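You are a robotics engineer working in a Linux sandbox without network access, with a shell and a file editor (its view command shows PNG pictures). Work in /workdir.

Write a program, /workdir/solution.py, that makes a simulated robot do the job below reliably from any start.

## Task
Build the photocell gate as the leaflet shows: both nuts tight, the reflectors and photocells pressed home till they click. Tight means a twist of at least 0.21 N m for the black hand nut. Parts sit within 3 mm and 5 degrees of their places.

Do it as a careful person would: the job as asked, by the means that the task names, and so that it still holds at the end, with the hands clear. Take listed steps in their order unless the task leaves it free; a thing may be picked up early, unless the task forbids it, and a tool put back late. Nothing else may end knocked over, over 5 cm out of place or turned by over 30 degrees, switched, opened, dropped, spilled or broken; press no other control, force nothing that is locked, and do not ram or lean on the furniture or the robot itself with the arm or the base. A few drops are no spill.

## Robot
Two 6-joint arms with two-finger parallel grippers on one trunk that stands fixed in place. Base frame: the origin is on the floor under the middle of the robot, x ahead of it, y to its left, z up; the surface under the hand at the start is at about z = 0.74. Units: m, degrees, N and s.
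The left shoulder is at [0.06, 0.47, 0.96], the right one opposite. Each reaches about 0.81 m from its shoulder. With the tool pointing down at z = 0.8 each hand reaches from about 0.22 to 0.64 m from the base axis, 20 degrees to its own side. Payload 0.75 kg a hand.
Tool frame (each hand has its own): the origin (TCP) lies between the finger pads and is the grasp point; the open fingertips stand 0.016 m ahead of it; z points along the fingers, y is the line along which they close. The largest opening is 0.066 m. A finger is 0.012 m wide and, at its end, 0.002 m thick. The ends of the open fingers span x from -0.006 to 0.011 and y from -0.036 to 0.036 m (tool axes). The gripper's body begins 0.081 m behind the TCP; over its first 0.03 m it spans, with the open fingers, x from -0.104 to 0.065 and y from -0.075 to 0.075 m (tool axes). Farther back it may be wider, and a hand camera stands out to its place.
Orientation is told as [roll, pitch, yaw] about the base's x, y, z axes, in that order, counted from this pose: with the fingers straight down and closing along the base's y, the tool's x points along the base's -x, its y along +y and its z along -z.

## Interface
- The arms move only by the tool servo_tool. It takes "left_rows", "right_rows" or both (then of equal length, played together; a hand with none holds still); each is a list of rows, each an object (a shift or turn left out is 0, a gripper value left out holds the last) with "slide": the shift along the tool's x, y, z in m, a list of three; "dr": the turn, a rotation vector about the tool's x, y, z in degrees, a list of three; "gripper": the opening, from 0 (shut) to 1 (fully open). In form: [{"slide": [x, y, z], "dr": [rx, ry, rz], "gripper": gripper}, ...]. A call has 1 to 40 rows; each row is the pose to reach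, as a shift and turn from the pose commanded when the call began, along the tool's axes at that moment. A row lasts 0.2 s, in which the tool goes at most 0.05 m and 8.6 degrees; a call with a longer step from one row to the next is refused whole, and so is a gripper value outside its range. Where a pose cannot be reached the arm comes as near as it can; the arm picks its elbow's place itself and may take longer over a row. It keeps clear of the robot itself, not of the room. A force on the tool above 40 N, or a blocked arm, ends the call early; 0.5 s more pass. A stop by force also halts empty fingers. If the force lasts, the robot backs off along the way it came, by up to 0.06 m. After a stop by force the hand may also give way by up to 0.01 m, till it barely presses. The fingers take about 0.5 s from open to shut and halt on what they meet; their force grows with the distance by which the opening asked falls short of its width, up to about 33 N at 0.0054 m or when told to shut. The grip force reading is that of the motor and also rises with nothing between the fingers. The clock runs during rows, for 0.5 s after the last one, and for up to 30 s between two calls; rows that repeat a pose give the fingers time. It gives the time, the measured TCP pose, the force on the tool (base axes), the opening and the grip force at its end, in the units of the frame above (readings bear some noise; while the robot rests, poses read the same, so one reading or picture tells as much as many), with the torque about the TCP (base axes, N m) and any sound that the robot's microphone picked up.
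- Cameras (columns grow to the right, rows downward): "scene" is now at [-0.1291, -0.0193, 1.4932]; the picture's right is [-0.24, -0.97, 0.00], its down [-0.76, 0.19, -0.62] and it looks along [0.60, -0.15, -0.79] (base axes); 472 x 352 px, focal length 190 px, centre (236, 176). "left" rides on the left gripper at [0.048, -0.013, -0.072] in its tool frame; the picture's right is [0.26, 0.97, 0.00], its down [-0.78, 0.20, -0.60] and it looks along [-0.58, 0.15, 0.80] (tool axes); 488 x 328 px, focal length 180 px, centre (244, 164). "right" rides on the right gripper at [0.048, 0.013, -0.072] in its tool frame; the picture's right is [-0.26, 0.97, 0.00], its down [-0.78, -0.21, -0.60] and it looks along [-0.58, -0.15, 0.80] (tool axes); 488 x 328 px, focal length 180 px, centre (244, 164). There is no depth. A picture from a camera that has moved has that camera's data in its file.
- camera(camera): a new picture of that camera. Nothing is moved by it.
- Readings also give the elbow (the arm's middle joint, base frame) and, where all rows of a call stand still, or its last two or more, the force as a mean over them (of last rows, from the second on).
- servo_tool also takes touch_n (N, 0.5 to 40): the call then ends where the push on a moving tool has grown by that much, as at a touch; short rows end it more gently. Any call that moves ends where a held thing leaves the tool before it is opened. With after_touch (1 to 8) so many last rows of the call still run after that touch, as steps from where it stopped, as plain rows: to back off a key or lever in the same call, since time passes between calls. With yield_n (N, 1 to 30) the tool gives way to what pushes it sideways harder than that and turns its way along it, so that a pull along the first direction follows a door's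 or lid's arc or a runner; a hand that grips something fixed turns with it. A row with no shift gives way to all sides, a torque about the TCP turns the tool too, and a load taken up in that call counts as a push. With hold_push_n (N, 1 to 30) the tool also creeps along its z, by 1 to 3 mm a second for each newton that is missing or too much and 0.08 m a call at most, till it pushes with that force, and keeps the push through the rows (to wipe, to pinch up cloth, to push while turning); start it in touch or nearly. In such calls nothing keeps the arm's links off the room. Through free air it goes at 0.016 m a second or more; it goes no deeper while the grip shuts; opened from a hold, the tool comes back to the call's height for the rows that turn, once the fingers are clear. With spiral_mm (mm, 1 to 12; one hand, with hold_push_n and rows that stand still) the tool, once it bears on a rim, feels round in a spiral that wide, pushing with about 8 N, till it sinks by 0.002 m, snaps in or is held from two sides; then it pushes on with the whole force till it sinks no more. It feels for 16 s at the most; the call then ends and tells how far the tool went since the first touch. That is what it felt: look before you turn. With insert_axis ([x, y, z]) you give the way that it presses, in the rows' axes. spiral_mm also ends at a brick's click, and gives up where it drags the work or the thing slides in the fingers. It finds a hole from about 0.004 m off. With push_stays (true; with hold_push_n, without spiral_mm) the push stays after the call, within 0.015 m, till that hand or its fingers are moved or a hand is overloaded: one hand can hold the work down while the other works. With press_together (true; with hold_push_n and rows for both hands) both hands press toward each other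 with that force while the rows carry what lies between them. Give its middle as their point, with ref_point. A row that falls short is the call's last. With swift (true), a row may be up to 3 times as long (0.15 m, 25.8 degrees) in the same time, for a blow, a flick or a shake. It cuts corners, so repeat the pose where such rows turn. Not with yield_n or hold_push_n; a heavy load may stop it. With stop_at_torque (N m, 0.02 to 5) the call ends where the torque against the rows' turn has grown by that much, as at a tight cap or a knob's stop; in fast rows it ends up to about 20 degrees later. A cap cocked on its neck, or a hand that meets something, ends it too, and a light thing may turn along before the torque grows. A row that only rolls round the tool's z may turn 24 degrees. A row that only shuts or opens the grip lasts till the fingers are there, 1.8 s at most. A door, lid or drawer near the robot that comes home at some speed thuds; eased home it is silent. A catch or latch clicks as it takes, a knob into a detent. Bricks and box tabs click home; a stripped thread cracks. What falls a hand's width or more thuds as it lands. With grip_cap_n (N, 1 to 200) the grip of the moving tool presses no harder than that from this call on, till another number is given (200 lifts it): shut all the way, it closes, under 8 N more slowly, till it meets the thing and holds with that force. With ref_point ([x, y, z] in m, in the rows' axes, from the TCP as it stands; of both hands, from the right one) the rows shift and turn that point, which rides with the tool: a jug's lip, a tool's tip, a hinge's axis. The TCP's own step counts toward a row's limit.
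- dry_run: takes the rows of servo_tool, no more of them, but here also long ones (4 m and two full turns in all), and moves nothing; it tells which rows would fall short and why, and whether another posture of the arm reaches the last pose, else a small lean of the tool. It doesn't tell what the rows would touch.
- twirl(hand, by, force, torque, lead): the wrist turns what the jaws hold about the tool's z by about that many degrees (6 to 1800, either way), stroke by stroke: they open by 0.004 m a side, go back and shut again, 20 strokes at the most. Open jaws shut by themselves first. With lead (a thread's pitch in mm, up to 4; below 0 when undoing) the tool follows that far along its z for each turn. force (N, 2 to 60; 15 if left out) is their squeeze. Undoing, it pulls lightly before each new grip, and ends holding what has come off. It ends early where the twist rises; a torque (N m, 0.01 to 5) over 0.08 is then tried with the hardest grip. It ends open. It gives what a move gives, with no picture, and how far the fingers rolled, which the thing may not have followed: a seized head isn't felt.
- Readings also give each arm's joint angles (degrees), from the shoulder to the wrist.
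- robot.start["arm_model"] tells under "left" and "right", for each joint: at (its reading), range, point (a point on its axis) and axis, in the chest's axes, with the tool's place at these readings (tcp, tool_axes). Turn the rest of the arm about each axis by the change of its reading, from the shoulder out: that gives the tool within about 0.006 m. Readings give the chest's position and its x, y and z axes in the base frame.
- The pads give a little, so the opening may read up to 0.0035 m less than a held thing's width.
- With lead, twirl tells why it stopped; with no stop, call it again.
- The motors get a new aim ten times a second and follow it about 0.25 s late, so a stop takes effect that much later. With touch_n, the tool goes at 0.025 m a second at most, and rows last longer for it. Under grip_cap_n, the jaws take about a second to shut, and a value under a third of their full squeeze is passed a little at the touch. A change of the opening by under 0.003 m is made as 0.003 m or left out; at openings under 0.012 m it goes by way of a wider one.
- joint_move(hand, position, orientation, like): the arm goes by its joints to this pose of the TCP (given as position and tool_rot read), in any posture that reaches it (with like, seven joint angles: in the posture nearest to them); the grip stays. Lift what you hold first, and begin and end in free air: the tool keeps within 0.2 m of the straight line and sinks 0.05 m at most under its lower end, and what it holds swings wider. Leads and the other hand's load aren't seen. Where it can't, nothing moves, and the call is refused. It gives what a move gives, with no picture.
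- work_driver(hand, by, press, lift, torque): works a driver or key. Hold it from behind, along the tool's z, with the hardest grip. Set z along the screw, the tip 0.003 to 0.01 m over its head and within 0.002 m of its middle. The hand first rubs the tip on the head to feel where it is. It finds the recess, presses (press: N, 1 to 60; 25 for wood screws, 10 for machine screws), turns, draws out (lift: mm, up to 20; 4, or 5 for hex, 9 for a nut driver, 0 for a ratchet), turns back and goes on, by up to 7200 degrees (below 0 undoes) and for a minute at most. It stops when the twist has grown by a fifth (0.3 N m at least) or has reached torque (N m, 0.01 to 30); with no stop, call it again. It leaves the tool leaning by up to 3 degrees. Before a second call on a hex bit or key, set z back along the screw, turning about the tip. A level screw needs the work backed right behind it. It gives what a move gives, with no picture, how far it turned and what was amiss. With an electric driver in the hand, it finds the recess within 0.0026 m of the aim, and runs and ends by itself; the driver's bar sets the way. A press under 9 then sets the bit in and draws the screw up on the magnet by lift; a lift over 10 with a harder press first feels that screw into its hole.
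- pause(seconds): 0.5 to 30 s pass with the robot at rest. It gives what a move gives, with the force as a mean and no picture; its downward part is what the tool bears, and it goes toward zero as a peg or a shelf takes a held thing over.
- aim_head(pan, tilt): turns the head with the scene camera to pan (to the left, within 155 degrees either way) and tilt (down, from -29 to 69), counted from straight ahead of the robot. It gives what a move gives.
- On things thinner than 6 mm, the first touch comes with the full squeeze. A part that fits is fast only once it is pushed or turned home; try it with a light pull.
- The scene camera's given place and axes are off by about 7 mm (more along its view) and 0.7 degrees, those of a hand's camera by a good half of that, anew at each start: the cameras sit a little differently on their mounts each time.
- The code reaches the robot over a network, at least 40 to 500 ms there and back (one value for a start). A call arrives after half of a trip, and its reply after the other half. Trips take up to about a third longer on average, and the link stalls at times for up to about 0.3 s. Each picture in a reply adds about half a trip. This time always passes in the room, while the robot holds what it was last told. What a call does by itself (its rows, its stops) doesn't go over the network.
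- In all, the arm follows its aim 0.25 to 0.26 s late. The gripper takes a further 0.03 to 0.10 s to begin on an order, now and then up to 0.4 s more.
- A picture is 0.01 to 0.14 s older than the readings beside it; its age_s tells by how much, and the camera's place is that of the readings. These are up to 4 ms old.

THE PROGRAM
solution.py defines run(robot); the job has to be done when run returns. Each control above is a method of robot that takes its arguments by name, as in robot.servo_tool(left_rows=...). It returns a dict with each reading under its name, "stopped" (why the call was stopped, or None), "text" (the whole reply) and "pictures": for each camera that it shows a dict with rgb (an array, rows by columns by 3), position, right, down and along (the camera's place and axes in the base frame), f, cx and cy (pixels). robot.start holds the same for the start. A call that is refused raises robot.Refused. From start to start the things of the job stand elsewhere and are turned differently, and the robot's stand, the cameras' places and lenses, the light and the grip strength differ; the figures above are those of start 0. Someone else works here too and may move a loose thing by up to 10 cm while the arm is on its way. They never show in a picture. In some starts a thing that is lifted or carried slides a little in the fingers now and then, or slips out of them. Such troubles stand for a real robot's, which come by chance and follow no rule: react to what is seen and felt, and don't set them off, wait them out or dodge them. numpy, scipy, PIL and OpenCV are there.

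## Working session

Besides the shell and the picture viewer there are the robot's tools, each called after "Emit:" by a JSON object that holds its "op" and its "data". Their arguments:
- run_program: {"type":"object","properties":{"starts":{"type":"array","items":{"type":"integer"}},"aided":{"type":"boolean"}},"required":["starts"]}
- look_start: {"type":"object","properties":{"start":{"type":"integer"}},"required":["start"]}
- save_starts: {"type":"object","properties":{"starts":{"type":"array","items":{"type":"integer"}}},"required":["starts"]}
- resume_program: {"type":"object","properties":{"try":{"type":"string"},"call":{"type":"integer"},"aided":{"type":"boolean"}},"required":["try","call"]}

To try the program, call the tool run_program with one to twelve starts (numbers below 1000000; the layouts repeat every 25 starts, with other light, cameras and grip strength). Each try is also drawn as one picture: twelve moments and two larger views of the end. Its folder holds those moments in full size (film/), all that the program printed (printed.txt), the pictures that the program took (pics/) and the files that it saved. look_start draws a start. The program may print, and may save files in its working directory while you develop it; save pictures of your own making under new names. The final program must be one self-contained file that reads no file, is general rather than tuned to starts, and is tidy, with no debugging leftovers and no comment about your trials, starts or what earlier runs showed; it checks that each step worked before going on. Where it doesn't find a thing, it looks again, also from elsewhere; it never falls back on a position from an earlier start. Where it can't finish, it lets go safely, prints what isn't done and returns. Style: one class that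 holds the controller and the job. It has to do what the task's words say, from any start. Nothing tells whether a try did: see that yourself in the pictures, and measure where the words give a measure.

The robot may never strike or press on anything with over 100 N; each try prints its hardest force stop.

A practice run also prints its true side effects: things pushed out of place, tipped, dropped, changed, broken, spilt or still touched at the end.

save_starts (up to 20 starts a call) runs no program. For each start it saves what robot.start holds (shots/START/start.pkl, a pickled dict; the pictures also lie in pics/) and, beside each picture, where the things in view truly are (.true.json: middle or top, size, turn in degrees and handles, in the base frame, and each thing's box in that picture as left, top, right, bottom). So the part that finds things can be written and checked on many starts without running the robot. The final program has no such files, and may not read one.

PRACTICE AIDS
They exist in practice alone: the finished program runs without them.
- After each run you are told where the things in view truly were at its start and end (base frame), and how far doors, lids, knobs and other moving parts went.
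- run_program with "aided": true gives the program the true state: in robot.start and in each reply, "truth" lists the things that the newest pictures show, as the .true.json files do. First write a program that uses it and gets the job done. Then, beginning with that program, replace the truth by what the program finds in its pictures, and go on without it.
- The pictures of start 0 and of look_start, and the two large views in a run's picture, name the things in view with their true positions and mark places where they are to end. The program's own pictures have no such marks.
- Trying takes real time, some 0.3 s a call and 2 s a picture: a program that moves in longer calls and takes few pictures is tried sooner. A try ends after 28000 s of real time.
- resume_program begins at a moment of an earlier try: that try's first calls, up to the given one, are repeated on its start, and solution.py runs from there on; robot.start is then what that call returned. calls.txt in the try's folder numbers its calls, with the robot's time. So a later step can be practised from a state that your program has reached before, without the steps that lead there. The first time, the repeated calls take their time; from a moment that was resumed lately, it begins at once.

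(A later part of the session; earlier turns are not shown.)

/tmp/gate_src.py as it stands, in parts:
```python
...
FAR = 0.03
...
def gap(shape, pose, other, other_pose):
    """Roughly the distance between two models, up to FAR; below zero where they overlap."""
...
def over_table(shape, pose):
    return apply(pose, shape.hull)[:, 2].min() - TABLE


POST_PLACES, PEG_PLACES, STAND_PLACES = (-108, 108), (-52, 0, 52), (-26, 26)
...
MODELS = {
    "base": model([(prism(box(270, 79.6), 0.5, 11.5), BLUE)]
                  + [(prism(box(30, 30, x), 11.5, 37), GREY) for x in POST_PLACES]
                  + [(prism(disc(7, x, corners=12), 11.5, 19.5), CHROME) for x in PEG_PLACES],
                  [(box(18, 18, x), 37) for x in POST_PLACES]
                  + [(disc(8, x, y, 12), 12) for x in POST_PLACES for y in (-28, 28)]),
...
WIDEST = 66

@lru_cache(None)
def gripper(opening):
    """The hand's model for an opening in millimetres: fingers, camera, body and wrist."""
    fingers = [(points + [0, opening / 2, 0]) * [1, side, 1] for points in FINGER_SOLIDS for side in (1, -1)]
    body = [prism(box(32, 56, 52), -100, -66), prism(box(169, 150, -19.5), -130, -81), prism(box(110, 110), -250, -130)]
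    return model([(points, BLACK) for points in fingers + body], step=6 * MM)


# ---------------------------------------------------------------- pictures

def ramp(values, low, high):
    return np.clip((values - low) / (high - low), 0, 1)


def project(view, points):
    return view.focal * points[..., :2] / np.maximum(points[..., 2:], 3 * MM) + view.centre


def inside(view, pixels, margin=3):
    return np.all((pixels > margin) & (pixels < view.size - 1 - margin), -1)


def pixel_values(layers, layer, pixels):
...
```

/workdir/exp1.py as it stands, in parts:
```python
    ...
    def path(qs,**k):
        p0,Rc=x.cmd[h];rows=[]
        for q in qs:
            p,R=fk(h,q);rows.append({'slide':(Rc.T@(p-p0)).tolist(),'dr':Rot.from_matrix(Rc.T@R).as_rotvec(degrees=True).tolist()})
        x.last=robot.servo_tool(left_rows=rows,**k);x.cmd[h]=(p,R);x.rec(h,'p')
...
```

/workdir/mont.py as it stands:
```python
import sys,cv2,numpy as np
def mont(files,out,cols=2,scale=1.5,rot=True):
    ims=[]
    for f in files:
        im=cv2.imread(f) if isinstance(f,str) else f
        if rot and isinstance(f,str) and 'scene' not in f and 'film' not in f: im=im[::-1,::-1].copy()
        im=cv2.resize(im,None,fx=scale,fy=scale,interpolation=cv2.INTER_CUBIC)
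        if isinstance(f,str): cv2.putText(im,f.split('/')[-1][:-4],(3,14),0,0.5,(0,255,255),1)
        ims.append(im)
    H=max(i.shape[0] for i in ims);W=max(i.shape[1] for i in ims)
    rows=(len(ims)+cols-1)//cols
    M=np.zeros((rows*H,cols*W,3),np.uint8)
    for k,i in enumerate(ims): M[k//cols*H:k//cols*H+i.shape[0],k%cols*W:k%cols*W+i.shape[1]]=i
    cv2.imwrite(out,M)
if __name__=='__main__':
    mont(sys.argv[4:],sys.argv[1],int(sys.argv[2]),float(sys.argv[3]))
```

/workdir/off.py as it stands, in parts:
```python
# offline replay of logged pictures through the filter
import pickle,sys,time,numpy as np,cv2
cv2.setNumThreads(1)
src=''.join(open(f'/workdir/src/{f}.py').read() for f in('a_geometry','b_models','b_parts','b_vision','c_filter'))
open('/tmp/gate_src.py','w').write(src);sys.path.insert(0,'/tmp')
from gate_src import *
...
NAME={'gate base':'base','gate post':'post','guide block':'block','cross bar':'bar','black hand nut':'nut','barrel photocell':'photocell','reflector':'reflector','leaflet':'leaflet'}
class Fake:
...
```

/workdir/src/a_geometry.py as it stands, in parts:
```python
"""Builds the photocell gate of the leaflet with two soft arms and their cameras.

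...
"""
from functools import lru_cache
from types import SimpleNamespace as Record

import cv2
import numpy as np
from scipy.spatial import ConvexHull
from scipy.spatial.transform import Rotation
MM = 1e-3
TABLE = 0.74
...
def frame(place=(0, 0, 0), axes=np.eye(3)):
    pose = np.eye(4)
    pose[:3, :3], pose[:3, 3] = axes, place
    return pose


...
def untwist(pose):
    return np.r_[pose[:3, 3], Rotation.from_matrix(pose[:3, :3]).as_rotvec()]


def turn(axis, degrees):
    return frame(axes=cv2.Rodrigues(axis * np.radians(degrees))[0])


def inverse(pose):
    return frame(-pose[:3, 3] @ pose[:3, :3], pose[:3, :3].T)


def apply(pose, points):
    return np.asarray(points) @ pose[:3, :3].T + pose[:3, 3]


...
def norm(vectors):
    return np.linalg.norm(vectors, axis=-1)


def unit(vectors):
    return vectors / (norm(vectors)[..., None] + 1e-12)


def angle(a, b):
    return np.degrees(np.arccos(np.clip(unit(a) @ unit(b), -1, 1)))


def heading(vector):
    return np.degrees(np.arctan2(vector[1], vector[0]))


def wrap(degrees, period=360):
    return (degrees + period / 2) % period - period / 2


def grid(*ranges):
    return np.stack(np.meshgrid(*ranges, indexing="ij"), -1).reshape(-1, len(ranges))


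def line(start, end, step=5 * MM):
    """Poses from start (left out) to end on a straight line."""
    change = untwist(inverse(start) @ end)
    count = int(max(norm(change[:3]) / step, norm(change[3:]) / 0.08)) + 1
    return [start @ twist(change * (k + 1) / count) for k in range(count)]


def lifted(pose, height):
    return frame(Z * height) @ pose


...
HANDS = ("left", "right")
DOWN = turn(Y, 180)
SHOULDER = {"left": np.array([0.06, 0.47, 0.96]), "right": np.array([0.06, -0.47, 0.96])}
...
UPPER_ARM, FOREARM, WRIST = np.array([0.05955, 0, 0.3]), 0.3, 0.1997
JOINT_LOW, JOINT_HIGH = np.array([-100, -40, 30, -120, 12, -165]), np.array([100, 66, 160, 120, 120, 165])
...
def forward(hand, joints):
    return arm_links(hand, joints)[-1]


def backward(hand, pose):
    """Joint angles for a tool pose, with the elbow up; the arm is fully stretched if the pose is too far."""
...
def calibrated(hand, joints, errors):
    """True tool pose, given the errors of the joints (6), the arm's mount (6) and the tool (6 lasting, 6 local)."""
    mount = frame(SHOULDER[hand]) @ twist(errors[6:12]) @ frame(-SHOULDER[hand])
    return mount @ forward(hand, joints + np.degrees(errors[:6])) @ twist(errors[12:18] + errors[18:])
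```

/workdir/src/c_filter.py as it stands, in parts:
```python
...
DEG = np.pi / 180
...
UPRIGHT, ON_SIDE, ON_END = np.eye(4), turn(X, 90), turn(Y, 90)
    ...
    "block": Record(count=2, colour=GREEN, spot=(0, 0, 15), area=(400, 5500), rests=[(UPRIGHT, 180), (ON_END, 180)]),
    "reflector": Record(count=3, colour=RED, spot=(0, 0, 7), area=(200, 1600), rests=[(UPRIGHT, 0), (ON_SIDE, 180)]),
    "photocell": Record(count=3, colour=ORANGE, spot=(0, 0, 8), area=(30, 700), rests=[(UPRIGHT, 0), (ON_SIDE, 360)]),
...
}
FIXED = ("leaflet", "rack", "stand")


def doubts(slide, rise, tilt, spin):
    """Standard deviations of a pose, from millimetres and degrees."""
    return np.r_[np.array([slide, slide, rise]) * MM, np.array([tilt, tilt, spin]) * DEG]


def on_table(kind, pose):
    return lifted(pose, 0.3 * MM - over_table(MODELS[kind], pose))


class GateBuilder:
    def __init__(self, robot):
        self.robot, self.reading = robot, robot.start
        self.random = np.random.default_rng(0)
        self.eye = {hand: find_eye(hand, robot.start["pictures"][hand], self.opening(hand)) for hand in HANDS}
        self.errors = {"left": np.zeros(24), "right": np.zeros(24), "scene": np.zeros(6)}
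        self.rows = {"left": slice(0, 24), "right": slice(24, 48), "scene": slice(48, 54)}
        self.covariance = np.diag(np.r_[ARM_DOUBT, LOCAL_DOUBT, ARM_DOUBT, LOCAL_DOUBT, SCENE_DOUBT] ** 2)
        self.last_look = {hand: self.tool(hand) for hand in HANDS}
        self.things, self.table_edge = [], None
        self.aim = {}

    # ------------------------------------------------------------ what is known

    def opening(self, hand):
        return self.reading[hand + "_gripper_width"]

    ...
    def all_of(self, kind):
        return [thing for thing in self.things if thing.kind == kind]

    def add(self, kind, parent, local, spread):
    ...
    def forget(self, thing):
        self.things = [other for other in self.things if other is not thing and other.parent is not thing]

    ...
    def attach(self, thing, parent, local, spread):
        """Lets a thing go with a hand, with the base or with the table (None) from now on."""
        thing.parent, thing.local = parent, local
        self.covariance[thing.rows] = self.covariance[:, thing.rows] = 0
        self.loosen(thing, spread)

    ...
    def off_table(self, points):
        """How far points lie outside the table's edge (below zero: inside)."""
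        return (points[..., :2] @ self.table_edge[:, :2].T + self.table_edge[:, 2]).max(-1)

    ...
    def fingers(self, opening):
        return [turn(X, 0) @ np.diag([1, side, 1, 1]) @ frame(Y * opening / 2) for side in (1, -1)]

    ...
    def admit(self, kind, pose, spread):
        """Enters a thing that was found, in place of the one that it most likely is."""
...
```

```bash
cd /workdir && cat > src/d_motion.py <<'E'
    # ------------------------------------------------------------ moving

    def call(self, control, **arguments):
        self.reading = {**self.reading, **getattr(self.robot, control)(**arguments)}
        self.sounds += self.reading["text"].lower()

    def joints_for(self, hand, pose, rounds=3):
        """Joint readings at which the tool truly has a pose."""
        joints = backward(hand, pose)
        for _ in range(rounds):
            joints = backward(hand, forward(hand, joints) @ inverse(calibrated(hand, joints, self.errors[hand])) @ pose)
        return joints

    def reaches(self, hand, pose, spare=1.0):
        if norm(pose[:3, 3] - pose[:3, 2] * WRIST - SHOULDER[hand]) > 0.61:
            return False
        joints = self.joints_for(hand, pose, 1)
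        return bool(np.all(joints > JOINT_LOW + spare * JOINT_SPARE) and np.all(joints < JOINT_HIGH - spare * JOINT_SPARE))

    def held(self, hand):
        return next((thing for thing in self.things if thing.parent == hand), None)

    def obstacles(self, *left_out):
        return [(thing.shape, self.pose(thing), 0.02 * (thing.kind == "leaflet")) for thing in self.things
                if thing.parent not in HANDS and not any(thing is other for other in left_out)]

    @staticmethod
    def room(shape, pose, obstacles):
        return min([FAR] + [gap(shape, pose, other, at) - margin for other, at, margin in obstacles])

    def send(self, hand, rows, **options):
        """One call of the servo. Where the robot changes the commanded pose by itself, the aim becomes a guess."""
        self.call("servo_tool", **{hand + "_rows": rows}, **options)
        if self.reading["stopped"] or "hold_push_n" in options:
            self.lose_aim(hand)
        return not self.reading["stopped"]

    def lose_aim(self, hand):
        self.aim[hand], self.aim_known[hand] = self.joints(hand) + SAG, False

    def command(self, hand, steps, opening=None, **options):
        """Commands a series of joint angles. Tells whether the arm got through unstopped."""
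        rows = []
        for before, after in zip([self.aim[hand]] + steps, steps):
            change = untwist(inverse(forward(hand, before)) @ forward(hand, after))
            count = int(max(norm(change[:3]) / 0.03, norm(change[3:]) / 0.13)) + 1
            rows += [before + (after - before) * (k + 1) / count for k in range(count)]
        grip = {} if opening is None else {"gripper": min(opening / WIDEST, 1)}
        for first in range(0, len(rows), 40):
            start, self.aim[hand] = inverse(forward(hand, self.aim[hand])), rows[:first + 40][-1]
            changes = [untwist(start @ forward(hand, joints)) for joints in rows[first:first + 40]]
            if not self.send(hand, [dict(slide=change[:3].tolist(), dr=np.degrees(change[3:]).tolist(), **grip)
                                    for change in changes], **options):
                return False
        return True

    def follow(self, hand, poses, opening=None, **options):
        """Moves the tool through true poses, with each joint's command ahead by its friction."""
        steps, before = [], self.joints(hand)
        lead = np.clip(self.aim[hand] - before - SAG, -FRICTION, FRICTION)
        for pose in poses:
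            joints = self.joints_for(hand, pose, 2)
            lead = np.clip(lead + 4 * (joints - before), -FRICTION, FRICTION)
            steps.append(np.clip(joints + SAG + lead, JOINT_LOW, JOINT_HIGH))
            before = joints
        return self.command(hand, steps, opening, **options)

    def glide(self, hand, goal, step=6 * MM, opening=None, **options):
        """Moves the tool on a straight line and slows down at its end."""
        start = self.tool(hand)
        poses = line(start, goal, step)
        return self.follow(hand, poses[:-1] + line(([start] + poses)[-2], goal, step / 2.5), opening, **options)

    def settle(self, hand, goal, point, tolerance):
        """Brings a point of the tool to where it is in the goal pose. The last bit is left to the light wrist joints."""
        for attempt in range(7):
            joints, miss = self.joints(hand), apply(goal, point) - apply(self.tool(hand), point)
            askew = norm(untwist(inverse(goal) @ self.tool(hand))[3:]) / DEG
            if norm(miss * [1, 1, 0.35]) < tolerance and askew < 1.2:
                return True
            change = self.joints_for(hand, goal) - joints
            if norm(miss[:2]) < 2.5 * MM and abs(miss[2]) < 2.8 * tolerance and askew < 1.2:
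                here = apply(forward(hand, joints), point)
                lever = np.transpose([apply(forward(hand, joints + step), point) - here for step in np.eye(6)[3:5]])
                change = np.r_[0, 0, 0, np.linalg.lstsq(lever[:2], miss[:2], rcond=None)[0], 0]
            moving, lead = np.abs(change) > LEAST_STEP, self.aim[hand] - joints - SAG
            lead = np.sign(change) * np.maximum(lead * np.sign(change), FRICTION)
            target = np.where(moving, joints + change + SAG + lead, self.aim[hand])
            if not self.command(hand, list(np.linspace(self.aim[hand], target, 4)[1:]) + [target]):
                break
        return False

    def grip(self, hand, opening):
        """Sets the opening (millimetres; 0 grips) and tells what it has become."""
        self.command(hand, [self.aim[hand]] * 3, opening)
        return self.opening(hand) / MM

    def find_aim(self, hand):
        """In free air: makes the commanded pose a known one again."""
        if not self.aim_known[hand]:
            joints = np.clip(self.joints(hand) + SAG, JOINT_LOW + 1, JOINT_HIGH - 1)
            pose = forward(hand, joints) @ DOWN
            self.call("joint_move", hand=hand, position=pose[:3, 3].tolist(),
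                      orientation=Rotation.from_matrix(pose[:3, :3]).as_euler("xyz", degrees=True).tolist())
            self.aim[hand], self.aim_known[hand] = joints, True

    def raised(self, hand, pose, height):
        """A pose lifted to a height, and drawn toward the shoulder as far as the arm's reach asks for."""
        pose = lifted(pose, max(height - pose[2, 3], 0))
        for _ in range(12):
            if self.reaches(hand, pose, 0.5):
                break
            pose = frame(unit((SHOULDER[hand] - pose[:3, 3] + pose[:3, 2] * WRIST) * [1, 1, 0]) * 0.01) @ pose
        return pose

    def route(self, hand, goal):
        """The lowest way to a pose on which the hand and its load keep clear of everything."""
        start, load, obstacles = self.tool(hand), self.held(hand), self.obstacles()
        shapes = [(gripper(round(self.opening(hand) / MM) if load else WIDEST), np.eye(4))]
        shapes += [(load.shape, load.local)] if load else []

        def free(pose):
            return min(min(self.room(shape, pose @ local, obstacles), over_table(shape, pose @ local)) for shape, local in shapes)

        ends, best = [(pose, free(pose) - 2 * MM) for pose in (start, goal)], (-np.inf, None)
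        for height in np.r_[0, max(start[2, 3], goal[2, 3]) + np.arange(0, 0.26, 0.025)]:
            first, last = self.raised(hand, start, height), self.raised(hand, goal, height)
            a, b = self.joints_for(hand, first), self.joints_for(hand, last)
            count = int(max(norm(first[:3, 3] - last[:3, 3]) / 0.022, np.abs(a - b).max() / 7)) + 2
            middle = [calibrated(hand, joints, self.errors[hand]) for joints in np.linspace(a, b, count)]
            poses, spare = line(start, first, 0.015) + middle + [last] + line(last, goal, 0.012), np.inf
            for pose in poses:
                wanted = min([0.018] + [least + 0.15 * norm((pose - end)[:2, 3]) for end, least in ends])
                spare = min(spare, free(pose) - wanted)
                if spare < best[0]:
                    break
            if spare > best[0]:
                best = (spare, poses)
            if spare >= 0:
                break
        return best[1]

    def travel(self, hand, goal, opening=None):
        """Takes a hand through free air to a pose, with the other arm out of its way."""
        other = HANDS[hand == "left"]
        if goal is not PARK[hand] and norm(self.tool(other)[:3, 3] - PARK[other][:3, 3]) > 0.1:
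            self.travel(other, PARK[other], WIDEST)
        for _ in range(3):
            self.find_aim(hand)
            if self.follow(hand, self.route(hand, goal), opening):
                break
            self.check_load(hand)
            self.glide(hand, self.raised(hand, self.tool(hand), self.tool(hand)[2, 3] + 0.04))
        self.check_load(hand)

    def check_load(self, hand):
        """Raises Setback if the fingers have lost what they held."""
        load = self.held(hand)
        if load and self.opening(hand) / MM < 0.5 * HANDLING[load.kind].width:
            self.forget(load)
            raise Setback(f"the {load.kind} slipped out of the fingers")

E
cat > src/e_plan.py <<'E'
    # ------------------------------------------------------------ planning

    @staticmethod
    def awkward(hand, tool):
        """A cost for a tool pose: leaning, a turned wrist and a stretched arm are worse."""
        joints = backward(hand, tool)
        return (angle(tool[:3, 2], -Z) / 25 + (joints[5] / 90) ** 2 + (joints[3] / 40) ** 2 + ramp(-joints[2], -55, -30)
                + 2 * (norm(tool[:2, 2]) > 0.1) * max(0, tool[2, 0]))

    def workable(self, hand, kind, tool, obstacles, rise=0.0):
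        """The room around a hand that comes down to a tool pose and opens there; below zero if it cannot."""
        shape, above = gripper(HANDLING[kind].width + PLAY), lifted(tool, rise + HOVER)
        if over_table(shape, tool) < 1.5 * MM or not (self.reaches(hand, tool) and self.reaches(hand, above, 0.5)):
            return -1
        return min(self.room(shape, pose, obstacles) for pose in [tool] + line(tool, above, 0.03)) - 2.5 * MM

    def picks(self, hand, thing, pose, grasps, obstacles):
        """The grasps that can be taken on a thing at a pose, with their costs, the best first."""
        tools = pose @ grasps.poses
        wrists = tools[:, :3, 3] - tools[:, :3, 2] * WRIST - SHOULDER[hand]
        likely = np.flatnonzero((tools[:, 2, 2] < -0.45) & (np.abs(tools[:, 2, 1]) < grasps.roll) & (norm(wrists) < 0.61))
        queue = [(grasps.costs[k] + self.awkward(hand, tools[k]), False, k) for k in likely]
        heapify(queue)
        while queue:
            cost, checked, k = heappop(queue)
            if checked:
                yield cost, grasps.poses[k]
                continue
            room = self.workable(hand, thing.kind, tools[k], obstacles, 0.02 * (thing.parent is not None))
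            if room > 0:
                heappush(queue, (cost + 3 * ramp(-room, -0.012, 0), True, k))

    def entries(self, kind, place):
        """The poses, all alike, at which a part begins to go on at its place."""
        base = self.pose(self.base)
        if kind in ("reflector", "post"):
            mouth = apply(base, np.array([place, 0, HANDLING[kind].seat + HANDLING[kind].depth]) * MM)
        elif kind == "photocell":
            mouth = apply(self.pose(self.fitted["bar", 0]), np.array([place, 0, 15]) * MM)
        elif kind == "bar":
            tips = [apply(self.pose(self.fitted["post", x]), Z * 143 * MM) for x in POST_PLACES]
            mouth, base = np.mean(tips, 0), turn(Z, heading(tips[1] - tips[0]) - heading(base[:3, 0])) @ base
        else:
            mouth = apply(self.pose(self.fitted["post", place]), Z * (113 if kind == "block" else 143) * MM)
        return [frame(mouth, base[:3, :3]) @ turn(Z, spin) for spin in range(0, 360, HANDLING[kind].period)]

    def best_entry(self, kind, place, grasp):
        """The cost and the number of the best of those poses for a grasp, if the hand has room at any."""
        obstacles = self.obstacles(*[self.fitted["post", place]] if kind == "block" else [])
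        depth, options = HANDLING[kind].depth * MM, []
        tools = [lifted(entry, -depth) @ grasp for entry in self.entries(kind, place)]
        for cost, k in sorted((self.awkward("left", tool), k) for k, tool in enumerate(tools)):
            if options and cost > min(options)[0]:
                break
            room = self.workable("left", kind, tools[k], obstacles, depth + 0.03 * (kind == "block")) + 2 * MM
            if room > 0:
                options.append((cost + 2 * ramp(-room, -0.008, 0), k))
        return min(options, default=None)

    def fitting_grasp(self, thing, pose, place):
        """The cost of the best grasp with which the left hand takes a part from a pose to its place, and the grasp."""
        if pose[2, 2] < 0.9:
            return None
        for cost, grasp in islice(self.picks("left", thing, pose, grasp_set(thing.kind, "fit"), self.obstacles(thing)), 12):
            if place is None or self.best_entry(thing.kind, place, grasp):
                return cost, grasp
        return None

    def free_spots(self, thing, obstacles):
        """Places on the table for a thing with their costs, the best first: roomy, and near the left arm."""
        spots = grid(np.arange(0.2, 0.7, 0.02), np.arange(-0.4, 0.6, 0.02))
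        points = np.vstack([apply(pose, shape.probes) for shape, pose, _ in obstacles])
        needs = 0.7 * np.clip(points[:, 2] - TABLE - 0.05, 0, 0.09)
        size = norm(thing.shape.half[:2]) if thing.kind != "bar" else 0.03
        room = np.min([cKDTree(points[needs >= need, :2]).query(spots)[0] - need
                       for need in (0, 0.02, 0.04, 0.06) if np.any(needs >= need)], 0) - size
        reach = norm(spots - SHOULDER["left"][:2])
        costs = (3 * ramp(-room, -0.05, 0) + 15 * np.maximum(reach - 0.53, 0) + 3 * (reach > 0.56)
                 + 2 * norm(spots - self.middle(thing)[:2]) + 2 * ramp(self.off_table(spots), -0.1, -0.03))
        good = np.flatnonzero((room > 5 * MM) & (self.off_table(spots) < -0.025 - size) & (reach > 0.27))
        return [(costs[k], spots[k]) for k in good[np.argsort(costs[good])]]

    def put_down_pose(self, hand, thing, grasp, spots, obstacles, rests):
        """The cost of the best pose in which a hand can set a thing down with a grasp, and that pose."""
        best = (np.inf, None)
        for rest_cost, rest in rests:
            rest = on_table(thing.kind, frame(-(rest[:3, :3] @ thing.shape.middle)) @ rest)
            tool = rest @ grasp
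            if abs(tool[2, 1]) > 0.3 or over_table(gripper(HANDLING[thing.kind].width + PLAY), tool) < 1.5 * MM:
                continue
            for cost, spot in spots[:150]:
                if rest_cost + cost + angle(tool[:3, 2], -Z) / 25 > best[0]:
                    break
                for swing in (0, 30, -30, 60, -60):
                    yaw = heading(spot - SHOULDER[hand][:2]) + swing - heading(np.cross(tool[:3, 1], Z))
                    pose = frame((*spot, 0)) @ turn(Z, yaw) @ rest
                    total = rest_cost + cost + self.awkward(hand, pose @ grasp)
                    if (total < best[0] and self.workable(hand, thing.kind, pose @ grasp, obstacles) > 4 * MM
                            and self.room(thing.shape, pose, obstacles) > 0.012):
                        best = (total, pose)
        return best

    @staticmethod
    def rests(thing, grasp):
        """Resting attitudes that a grasp allows, each with a cost that grows as it is farther from upright."""
        sideways = turn(grasp[:3, 1] * [1, 1, 0] / norm(grasp[:2, 1]), 90)
        return [(0, UPRIGHT), (20, sideways), (20, inverse(sideways)), (40, ON_SIDE @ ON_SIDE)]

    def plan_move(self, thing, keep_out=()):
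        """The hand, the grasp and the new pose that best bring a thing upright within the left arm's reach."""
        obstacles, best = self.obstacles(thing), (np.inf, None)
        spots = self.free_spots(thing, obstacles + list(keep_out))
        for hand in HANDS:
            tried = []
            for cost, grasp in self.picks(hand, thing, self.pose(thing), grasp_set(thing.kind, "move"), obstacles):
                if spots and cost + spots[0][0] > best[0]:
                    break
                attitude = np.r_[grasp[2, :3], grasp[2, 3] * 20]
                if not any(norm(attitude - other) < 0.01 for other in tried):
                    tried.append(attitude)
                    more, pose = self.put_down_pose(hand, thing, grasp, spots, obstacles, self.rests(thing, grasp))
                    if cost + more < best[0]:
                        best = (cost + more, (hand, grasp, pose))
        return best[1]

    def base_trouble(self, pose):
        """How hard it is for the left arm to build on the base at a pose; infinite where it cannot."""
        stations = apply(pose, np.array([[x, 0, 0] for x in POST_PLACES + PEG_PLACES]) * MM)[:, :2]
        reach = norm(stations - SHOULDER["left"][:2])
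        posts = [self.middle(post)[:2] for post in self.all_of("post") if post.seat is None]
        apart = min((norm(stations - post).min() for post in posts), default=1)
        if reach.max() > 0.555 or reach.min() < 0.26 or apart < 0.115:
            return np.inf
        return 25 * max(reach.max() - 0.5, 0) + 30 * max(0.14 - apart, 0)

    def bar_trouble(self, pose):
        reach = norm(pose[:2, 3] - SHOULDER["left"][:2])
        return np.inf if reach > 0.6 else 40 * max(reach - 0.55, 0)

    def plan_tow(self, thing, trouble):
        """The cheapest straight pull at one end of a long thing: hand, grasp, poses on the way and parts in the way."""
        start, loose = self.pose(thing), [other for other in self.things if other is not thing and self.is_loose(other)]
        fixed, everything, options = self.obstacles(thing, *loose), self.obstacles(thing), []
        for end in POST_PLACES:
            for pull in grid(*[np.arange(-0.3, 0.31, 0.02)] * 2):
                if 0.02 < norm(pull) < 0.33 and pull @ start[:2, 0] * np.sign(end) > -0.5 * norm(pull):
                    cost = trouble(towed(start, end * MM, pull, [1])[0]) + 6 * norm(pull)
                    if cost < np.inf:
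                        options.append((cost, end, tuple(pull)))
        best = (np.inf, None)
        for cost, end, pull in sorted(options):
            if cost > best[0]:
                break
            poses = towed(start, end * MM, np.array(pull), np.linspace(0, 1, int(norm(np.array(pull)) / 0.025) + 2))
            least = min(self.room(thing.shape, start, fixed) - 2 * MM, 0.012)
            if (self.off_table(apply(poses[-1], thing.shape.hull)).max() > -0.015
                    or any(self.room(thing.shape, pose, fixed) < least for pose in poses[::-1])):
                continue
            in_way = [other for other in loose if min(gap(thing.shape, pose, other.shape, other.local) for pose in poses)
                      < min(gap(thing.shape, start, other.shape, other.local) - 2 * MM, 0.022)]
            cost += 1.5 * len(in_way)
            obstacles = self.obstacles(thing, *in_way)
            for hand in HANDS if cost < best[0] else ():
                for more, grasp in islice(self.picks(hand, thing, start, grasp_set(thing.kind, end), obstacles), 6):
                    if cost + 0.3 * more < best[0] and all(
                            self.workable(hand, thing.kind, pose @ grasp, obstacles) > 0 for pose in poses[::-2]):
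                        best = (cost + 0.3 * more, (hand, grasp, poses, in_way))
        return best[1]

    @staticmethod
    def is_loose(thing):
        return thing.parent is None and thing.kind not in FIXED + ("base",)

E
python3 - <<'E'
p='/workdir/src/c_filter.py';s=open(p).read()
s=s.replace('''FIXED = ("leaflet", "rack", "stand")
''','''FIXED = ("leaflet", "rack", "stand")
# For each kind, in millimetres: its width between the fingers, the turn after which it looks the same, the heights
# at which it is gripped, the leans of the hand with which it can be fitted, the height of its seat on the base, and
# how far it goes on from where it first touches.
HANDLING = {
    "reflector": Record(width=30, period=15, heights=(9, 11), leans=(0,), seat=12, depth=8),
    "post": Record(width=15, period=90, heights=(85, 100), leans=(0, -10, -20, -30), seat=12, depth=26),
    "block": Record(width=28, period=180, heights=(25,), leans=(0, -10, -20), seat=38, depth=87),
    "bar": Record(width=32, period=180, heights=(9.5, 11.5), leans=(0, -10, -20), seat=125, depth=30),
    "nut": Record(width=30, period=15, heights=(10, 12), leans=(0,), seat=140, depth=15),
    "photocell": Record(width=18, period=15, heights=(54,), leans=(0,), seat=100, depth=40),
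    "base": Record(width=30, period=90, heights=(26,)),
}
PAD = np.array([3, 0, 10]) * MM
PLAY, HOVER = 14, 0.045
PARK = {"left": frame([0.3, 0.45, 1.03]) @ DOWN, "right": frame([0.3, -0.45, 1.03]) @ DOWN}
SAG = np.array([0, -1.05, -0.55, 0, 0, 0])
FRICTION = np.array([0.25, 0.65, 0.45, 0.18, 0.12, 0.3])
LEAST_STEP = np.array([0.05, 0.1, 0.1, 0.04, 0.04, 0.3])
JOINT_SPARE = np.array([3, 3, 7, 8, 5, 12])


class Setback(Exception):
    """A step did not work out and has to be begun again."""
''')
s=s.replace('''class GateBuilder:''','''@lru_cache(None)
def grasp_set(kind, purpose):
    """Tool poses in a part's frame, to fit it, to move it, or (given a place along it) to tow it."""
    handling, towing = HANDLING[kind], purpose in POST_PLACES
    leans = handling.leans if purpose == "fit" else range(-50, 1, 10) if towing else range(-180, 180, 10)
    rolls = (0, -7, 7, -14, 14) if towing and kind == "bar" else (0,)
    choices = grid(handling.heights, range(0, 360, handling.period), leans, rolls)
    poses = [frame(np.array([purpose if towing else 0, 0, height]) * MM) @ turn(Z, spin) @ turn(X, roll) @ turn(Y, lean)
             @ DOWN @ frame(-PAD) for height, spin, lean, roll in choices]
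    return Record(poses=np.array(poses), roll=0.3 if towing else 0.14,
                  costs=0.5 * (choices[:, 0] != handling.heights[0]) + np.abs(choices[:, 3]) / 7)


def towed(start, end, pull, shares):
    """Poses of a long thing after shares of a straight pull at a place along it: it trails like a cart."""
    hitch, trail = apply(start, X * end), wrap(heading(start[:3, 0] * end) - heading(pull))
    swings = 2 * np.degrees(np.arctan(np.tan(trail * DEG / 2) * np.exp(-np.array(shares) * norm(pull) / 0.23))) - trail
    return [frame(hitch + np.r_[pull, 0] * share) @ turn(Z, swing) @ frame(-hitch) @ start
            for share, swing in zip(shares, swings)]


class GateBuilder:''')
s=s.replace('''        self.things, self.table_edge = [], None
        self.aim = {}
''','''        self.things, self.table_edge, self.base, self.fitted = [], None, None, {}
        self.aim = {hand: self.joints(hand) + SAG for hand in HANDS}
        self.aim_known, self.sounds = dict.fromkeys(HANDS, False), ""
''')
s=s.replace("return [turn(X, 0) @ np.diag","return [np.diag")
open(p,'w').write(s)
p='/workdir/src/a_geometry.py';s=open(p).read()
s=s.replace("from functools import lru_cache\n","from functools import lru_cache\nfrom heapq import heapify, heappop, heappush\nfrom itertools import islice\n").replace("import ConvexHull","import ConvexHull, cKDTree")
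open(p,'w').write(s)
p='/workdir/off.py';s=open(p).read()
s=s.replace("'c_filter'))","'c_filter','d_motion','e_plan','f_job') if os.path.exists(f'/workdir/src/{f}.py'))").replace("import pickle,","import os,pickle,").replace("open('/tmp/gate_src.py','w').write(src);sys.path.insert(0,'/tmp')","os.makedirs(f'/tmp/g{os.getpid()}',exist_ok=True);open(f'/tmp/g{os.getpid()}/gate_src.py','w').write(src);sys.path.insert(0,f'/tmp/g{os.getpid()}')")
open(p,'w').write(s)
E
cat > plantest.py <<'E'
# planning on true layouts, without the robot
from off import *
import json
def world(s):
    T={}
    for st in (s,s+25):
      for c in ['scene','left','right']:
        f=f'shots/{st}/pics/000_{c}.true.json'
        if os.path.exists(f):
            for t in json.load(open(f))['things']: T.setdefault((t['name'],tuple(np.round(t['centre'],2))),t)
    r=Fake({},{});r.start=pickle.load(open(f'shots/{s}/start.pkl','rb'));g=GateBuilder(r)
    g.table_edge=np.array([[-1,0,.21],[1,0,-1.],[0,1,-.65],[0,-1,-.6]]);D=doubts(1,1,1,1);dx=.05*(s==17)
    for t in T.values():
        k=NAME[t['name']]
        if k=='post' or any(norm(g.middle(x)-t['centre'])<.015 for x in g.all_of(k)): continue
        p=frame([*t['centre'][:2],TABLE])@turn(Z,t['yaw'])
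        if k=='leaflet': p=p@frame([0,-.0965,0])
        if t['tilt']>45: p=on_table(k,p@ON_SIDE@frame(-MODELS[k].middle))
        g.add(k,None,p,D)
    g.admit('stand',frame([.56+dx,.27,TABLE])@turn(Z,90),D);g.add('rack',None,frame([.587+dx,-.225,TABLE])@turn(Z,90),D)
    g.base=g.all_of('base')[0];return g
def P(p): return '(%.2f,%.2f,%.0f)'%(p[0,3],p[1,3],heading(p[:3,0]))
def shift(g,t,keep=()):
    pl=g.plan_move(t,keep)
    if not pl: return f' !{t.kind}{P(t.local)}'
    h,gr,p=pl;o=f' {t.kind[:3]}{h[0]}{angle((p@gr)[:3,2],-Z):.0f}';t.local=p;return o
def tow(g,t,tr):
    if tr(t.local)<1: return ' ok'
    pl=g.plan_tow(t,tr)
    if not pl: return ' !TOW'
    h,gr,ps,way=pl;o=f' tow{h[0]}{angle((ps[0]@gr)[:3,2],-Z):.0f}{P(ps[0])}>{P(ps[-1])}'
    for x in way: o+=shift(g,x,[(t.shape,p,.02) for p in ps])
    t.local=ps[-1];return o+' |'
if __name__=='__main__':
  for s in map(int,sys.argv[1:]):
    g=world(s);t0=time.time();o=f'{s}:'+tow(g,g.base,g.base_trouble)
    for kind,places in (('reflector',PEG_PLACES),('post',POST_PLACES),('block',POST_PLACES),('bar',(0,)),('nut',POST_PLACES),('photocell',PEG_PLACES)):
        for pl in places:
            c=[t for t in g.all_of(kind) if t.seat is None]
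            if not c: continue
            t=c[0]
            for k in range(3):
                f=g.fitting_grasp(t,g.pose(t),pl)
                if f: break
                o+=tow(g,t,g.bar_trouble) if kind=='bar' else shift(g,t)
            else: o+=f' !FIT{kind}'
            if f and angle(f[1][:3,2],-Z)>1: o+=f' [{kind[:3]} lean {angle(f[1][:3,2],-Z):.0f}]'
            g.attach(t,g.base,frame(np.array([pl,0,HANDLING[kind].seat])*MM),doubts(1,1,1,1));t.seat=pl;g.fitted[kind,pl]=t
    print(o,'%.0fs'%(time.time()-t0),flush=True)
E
export OMP_NUM_THREADS=1 OPENBLAS_NUM_THREADS=1; (timeout 500 python3 plantest.py $(seq 0 2 24) > /tmp/o1 2>&1 &  timeout 500 python3 plantest.py $(seq 1 2 24) > /tmp/o2 2>&1; wait; cat /tmp/o1 /tmp/o2)
```

```text
0: towl0(0.47,0.03,-90)>(0.41,0.27,-78) | refr0 refr0 [blo lean 20] !TOW !TOW !TOW !FITbar nutr10 nutr0 phor0 phor0 phor0 5s
2: towl0(0.47,0.02,-90)>(0.39,0.23,-71) blol0 | refr0 refr0 towl20(0.60,0.03,104)>(0.52,0.12,119) | [bar lean 10] nutr0 !nut(0.68,-0.20,90) !nut(0.68,-0.20,90) !nut(0.68,-0.20,90) !FITnut phor0 phor0 2s
4: towl0(0.37,0.14,23)>(0.36,0.11,36) | !reflector(0.49,-0.11,-139) !reflector(0.49,-0.11,-139) !reflector(0.49,-0.11,-139) !FITreflector !reflector(0.46,-0.18,-76) !reflector(0.46,-0.18,-76) !reflector(0.46,-0.18,-76) !FITreflector !reflector(0.52,-0.36,-162) !reflector(0.52,-0.36,-162) !reflector(0.52,-0.36,-162) !FITreflector [blo lean 10] !TOW !TOW !TOW !FITbar !nut(0.51,-0.30,-89) !nut(0.51,-0.30,-89) !nut(0.51,-0.30,-89) !FITnut !nut(0.40,-0.05,138) !nut(0.40,-0.05,138) !nut(0.40,-0.05,138) !FITnut !photocell(0.64,-0.34,94) !photocell(0.64,-0.34,94) !photocell(0.64,-0.34,94) !FITphotocell !photocell(0.43,-0.23,164) !photocell(0.43,-0.23,164) !photocell(0.43,-0.23,164) !FITphotocell !photocell(0.51,-0.05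,93) !photocell(0.51,-0.05,93) !photocell(0.51,-0.05,93) !FITphotocell 115s
6: towl0(0.36,0.05,110)>(0.32,0.17,109) | !reflector(0.72,-0.30,-51) !reflector(0.72,-0.30,-51) !reflector(0.72,-0.30,-51) !FITreflector refl20 refr0 !TOW !TOW !TOW !FITbar !nut(0.48,-0.24,-80) !nut(0.48,-0.24,-80) !nut(0.48,-0.24,-80) !FITnut nutl50 !photocell(0.66,-0.34,-30) !photocell(0.66,-0.34,-30) !photocell(0.66,-0.34,-30) !FITphotocell !photocell(0.51,-0.12,-97) !photocell(0.51,-0.12,-97) !photocell(0.51,-0.12,-97) !FITphotocell !photocell(0.49,-0.37,-66) !photocell(0.49,-0.37,-66) !photocell(0.49,-0.37,-66) !FITphotocell 35s
8: towl0(0.49,0.03,-88)>(0.39,0.24,-67) | refr0 refr0 refr0 [blo lean 20] !TOW !TOW !TOW !FITbar nutr0 phor0 phor0 3s
10: ok !reflector(0.75,-0.27,-108) !reflector(0.75,-0.27,-108) !reflector(0.75,-0.27,-108) !FITreflector !reflector(0.54,-0.20,86) !reflector(0.54,-0.20,86) !reflector(0.54,-0.20,86) !FITreflector !reflector(0.28,-0.17,-18) !reflector(0.28,-0.17,-18) !reflector(0.28,-0.17,-18) !FITreflector !block(0.61,0.11,-137) !block(0.61,0.11,-137) !block(0.61,0.11,-137) !FITblock !nut(0.60,-0.38,-178) !nut(0.60,-0.38,-178) !nut(0.60,-0.38,-178) !FITnut !nut(0.49,-0.03,-95) !nut(0.49,-0.03,-95) !nut(0.49,-0.03,-95) !FITnut !photocell(0.53,0.02,-156) !photocell(0.53,0.02,-156) !photocell(0.53,0.02,-156) !FITphotocell !photocell(0.66,-0.26,0) !photocell(0.66,-0.26,0) !photocell(0.66,-0.26,0) !FITphotocell !photocell(0.29,-0.28,137) !photocell(0.29,-0.28,137) !photocell(0.29,-0.28,137) !FITphotocell 255s
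12: towl0(0.39,0.09,-55)>(0.36,0.20,-65) | refr0 !reflector(0.64,-0.17,-133) !reflector(0.64,-0.17,-133) !reflector(0.64,-0.17,-133) !FITreflector refr0 [blo lean 20] towl30(0.58,0.04,-90)>(0.50,0.12,-66) | nutr0 nutr0 phor0 phor0 phor50 2s
14: towl0(0.47,0.03,-91)>(0.38,0.22,-67) | !reflector(0.62,-0.21,-159) !reflector(0.62,-0.21,-159) !reflector(0.62,-0.21,-159) !FITreflector refr0 refr20 !TOW !TOW !TOW !FITbar nutr0 nutr0 phor0 phor0 phor0 5s
16: towl0(0.45,-0.02,-96)>(0.35,0.19,-67) blol0 | refr0 refr0 !TOW !TOW !TOW !FITbar nutr0 nutr0 phor0 phor20 phor0 3s
18: towl0(0.37,0.06,-152)>(0.37,0.09,-141) | !reflector(0.64,-0.06,87) !reflector(0.64,-0.06,87) !reflector(0.64,-0.06,87) !FITreflector !reflector(0.49,-0.39,66) !reflector(0.49,-0.39,66) !reflector(0.49,-0.39,66) !FITreflector !reflector(0.48,-0.30,-108) !reflector(0.48,-0.30,-108) !reflector(0.48,-0.30,-108) !FITreflector !block(0.47,-0.14,116) !block(0.47,-0.14,116) !block(0.47,-0.14,116) !FITblock !TOW !TOW !TOW !FITbar !nut(0.48,-0.07,164) !nut(0.48,-0.07,164) !nut(0.48,-0.07,164) !FITnut !nut(0.41,-0.23,-129) !nut(0.41,-0.23,-129) !nut(0.41,-0.23,-129) !FITnut !photocell(0.48,-0.25,-90) !photocell(0.48,-0.25,-90) !photocell(0.48,-0.25,-90) !FITphotocell !photocell(0.68,-0.18,-23) !photocell(0.68,-0.18,-23) !photocell(0.68,-0.18,-23) !FITphotocell !photocell(0.54,-0.21,-5) !photocell(0.54,-0.21,-5) !photocell(0.54,-0.21,-5) !FITphotocell 60s
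1: towl10(0.42,0.05,20)>(0.38,0.08,40) | refr30 refl30 refr30 [blo lean 10] !TOW !TOW !TOW !FITbar !nut(0.42,-0.08,77) !nut(0.42,-0.08,77) !nut(0.42,-0.08,77) !FITnut !nut(0.63,-0.38,-100) !nut(0.63,-0.38,-100) !nut(0.63,-0.38,-100) !FITnut !photocell(0.28,-0.34,-83) !photocell(0.28,-0.34,-83) !photocell(0.28,-0.34,-83) !FITphotocell phol30 !photocell(0.62,-0.35,92) !photocell(0.62,-0.35,92) !photocell(0.62,-0.35,92) !FITphotocell 34s
3: towl20(0.41,0.05,-3)>(0.36,0.11,29) blol0 | refr0 refr0 refr10 [blo lean 10] !TOW !TOW !TOW !FITbar !nut(0.53,-0.12,174) !nut(0.53,-0.12,174) !nut(0.53,-0.12,174) !FITnut !nut(0.70,-0.18,120) !nut(0.70,-0.18,120) !nut(0.70,-0.18,120) !FITnut !photocell(0.39,-0.22,-116) !photocell(0.39,-0.22,-116) !photocell(0.39,-0.22,-116) !FITphotocell phol40 !photocell(0.53,-0.25,-87) !photocell(0.53,-0.25,-87) !photocell(0.53,-0.25,-87) !FITphotocell 29s
5: towl0(0.49,0.02,-95)>(0.37,0.22,-63) barl0 | refr10 refr10 refr20 nutr0 nutr0 phor40 phol20 phor0 3s
7: towr10(0.46,0.07,80)>(0.36,0.10,39) | !reflector(0.42,-0.21,99) !reflector(0.42,-0.21,99) !reflector(0.42,-0.21,99) !FITreflector !reflector(0.49,-0.27,99) !reflector(0.49,-0.27,99) !reflector(0.49,-0.27,99) !FITreflector !reflector(0.29,-0.30,69) !reflector(0.29,-0.30,69) !reflector(0.29,-0.30,69) !FITreflector !TOW !TOW !TOW !FITbar !nut(0.43,-0.36,105) !nut(0.43,-0.36,105) !nut(0.43,-0.36,105) !FITnut !nut(0.36,-0.20,-45) !nut(0.36,-0.20,-45) !nut(0.36,-0.20,-45) !FITnut !photocell(0.55,-0.16,9) !photocell(0.55,-0.16,9) !photocell(0.55,-0.16,9) !FITphotocell !photocell(0.62,-0.23,-114) !photocell(0.62,-0.23,-114) !photocell(0.62,-0.23,-114) !FITphotocell !photocell(0.74,-0.18,-166) !photocell(0.74,-0.18,-166) !photocell(0.74,-0.18,-166) !FITphotocell 58s
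9: towl0(0.49,0.06,-93)>(0.39,0.25,-68) !block(0.42,0.30,29) | !reflector(0.32,-0.33,-164) !reflector(0.32,-0.33,-164) !reflector(0.32,-0.33,-164) !FITreflector !reflector(0.38,-0.12,21) !reflector(0.38,-0.12,21) !reflector(0.38,-0.12,21) !FITreflector !block(0.42,0.30,29) !block(0.42,0.30,29) !block(0.42,0.30,29) !FITblock !TOW !TOW !TOW !FITbar !nut(0.65,-0.15,59) !nut(0.65,-0.15,59) !nut(0.65,-0.15,59) !FITnut !photocell(0.44,-0.13,73) !photocell(0.44,-0.13,73) !photocell(0.44,-0.13,73) !FITphotocell !photocell(0.43,-0.23,151) !photocell(0.43,-0.23,151) !photocell(0.43,-0.23,151) !FITphotocell !photocell(0.37,-0.27,-36) !photocell(0.37,-0.27,-36) !photocell(0.37,-0.27,-36) !FITphotocell 197s
11: towl0(0.47,0.04,-88)>(0.43,0.29,-80) !block(0.49,0.24,149) | refr0 refr0 !block(0.49,0.24,149) !block(0.49,0.24,149) !block(0.49,0.24,149) !FITblock !TOW !TOW !TOW !FITbar nutr0 nutr0 phor20 phor0 phor0 5s
13: towl0(0.48,-0.01,-86)>(0.43,0.27,-80) | refr10 refr0 refr0 !TOW !TOW !TOW !FITbar !nut(0.64,-0.06,-27) !nut(0.64,-0.06,-27) !nut(0.64,-0.06,-27) !FITnut nutr0 phor20 phor0 4s
15: towl0(0.33,0.11,94)>(0.30,0.13,79) | !reflector(0.45,-0.04,143) !reflector(0.45,-0.04,143) !reflector(0.45,-0.04,143) !FITreflector !reflector(0.60,-0.01,-96) !reflector(0.60,-0.01,-96) !reflector(0.60,-0.01,-96) !FITreflector !reflector(0.67,-0.37,-38) !reflector(0.67,-0.37,-38) !reflector(0.67,-0.37,-38) !FITreflector [bar lean 20] !nut(0.49,-0.10,78) !nut(0.49,-0.10,78) !nut(0.49,-0.10,78) !FITnut !nut(0.48,-0.38,-103) !nut(0.48,-0.38,-103) !nut(0.48,-0.38,-103) !FITnut !photocell(0.51,-0.24,-117) !photocell(0.51,-0.24,-117) !photocell(0.51,-0.24,-117) !FITphotocell !photocell(0.49,-0.32,66) !photocell(0.49,-0.32,66) !photocell(0.49,-0.32,66) !FITphotocell !photocell(0.45,-0.17,32) !photocell(0.45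,-0.17,32) !photocell(0.45,-0.17,32) !FITphotocell 104s
17: !TOW refr0 refr0 refr0 !FITreflector refr10 refl0 refl0 !FITreflector refl0 refl0 refl0 !FITreflector posl20 !post(0.50,0.22,60) !post(0.50,0.22,60) !FITpost [pos lean 20] blol0 blol0 blol0 !FITblock blol0 blol0 blol0 !FITblock towl30(0.64,0.04,-74)>(0.53,0.18,-56) | ok ok !FITbar nutr0 nutl0 nutl0 !FITnut nutr0 nutl0 nutl0 !FITnut !photocell(0.78,-0.30,-24) !photocell(0.78,-0.30,-24) !photocell(0.78,-0.30,-24) !FITphotocell phor10 phol0 phol0 !FITphotocell phor20 phol0 phol0 !FITphotocell 6s
19: towl0(0.39,0.10,178)>(0.37,0.12,-172) | refr0 !TOW !TOW !TOW !FITbar !nut(0.42,-0.33,-72) !nut(0.42,-0.33,-72) !nut(0.42,-0.33,-72) !FITnut !nut(0.47,-0.23,-34) !nut(0.47,-0.23,-34) !nut(0.47,-0.23,-34) !FITnut phol10 phor0 !photocell(0.63,-0.17,170) !photocell(0.63,-0.17,170) !photocell(0.63,-0.17,170) !FITphotocell 28s
```

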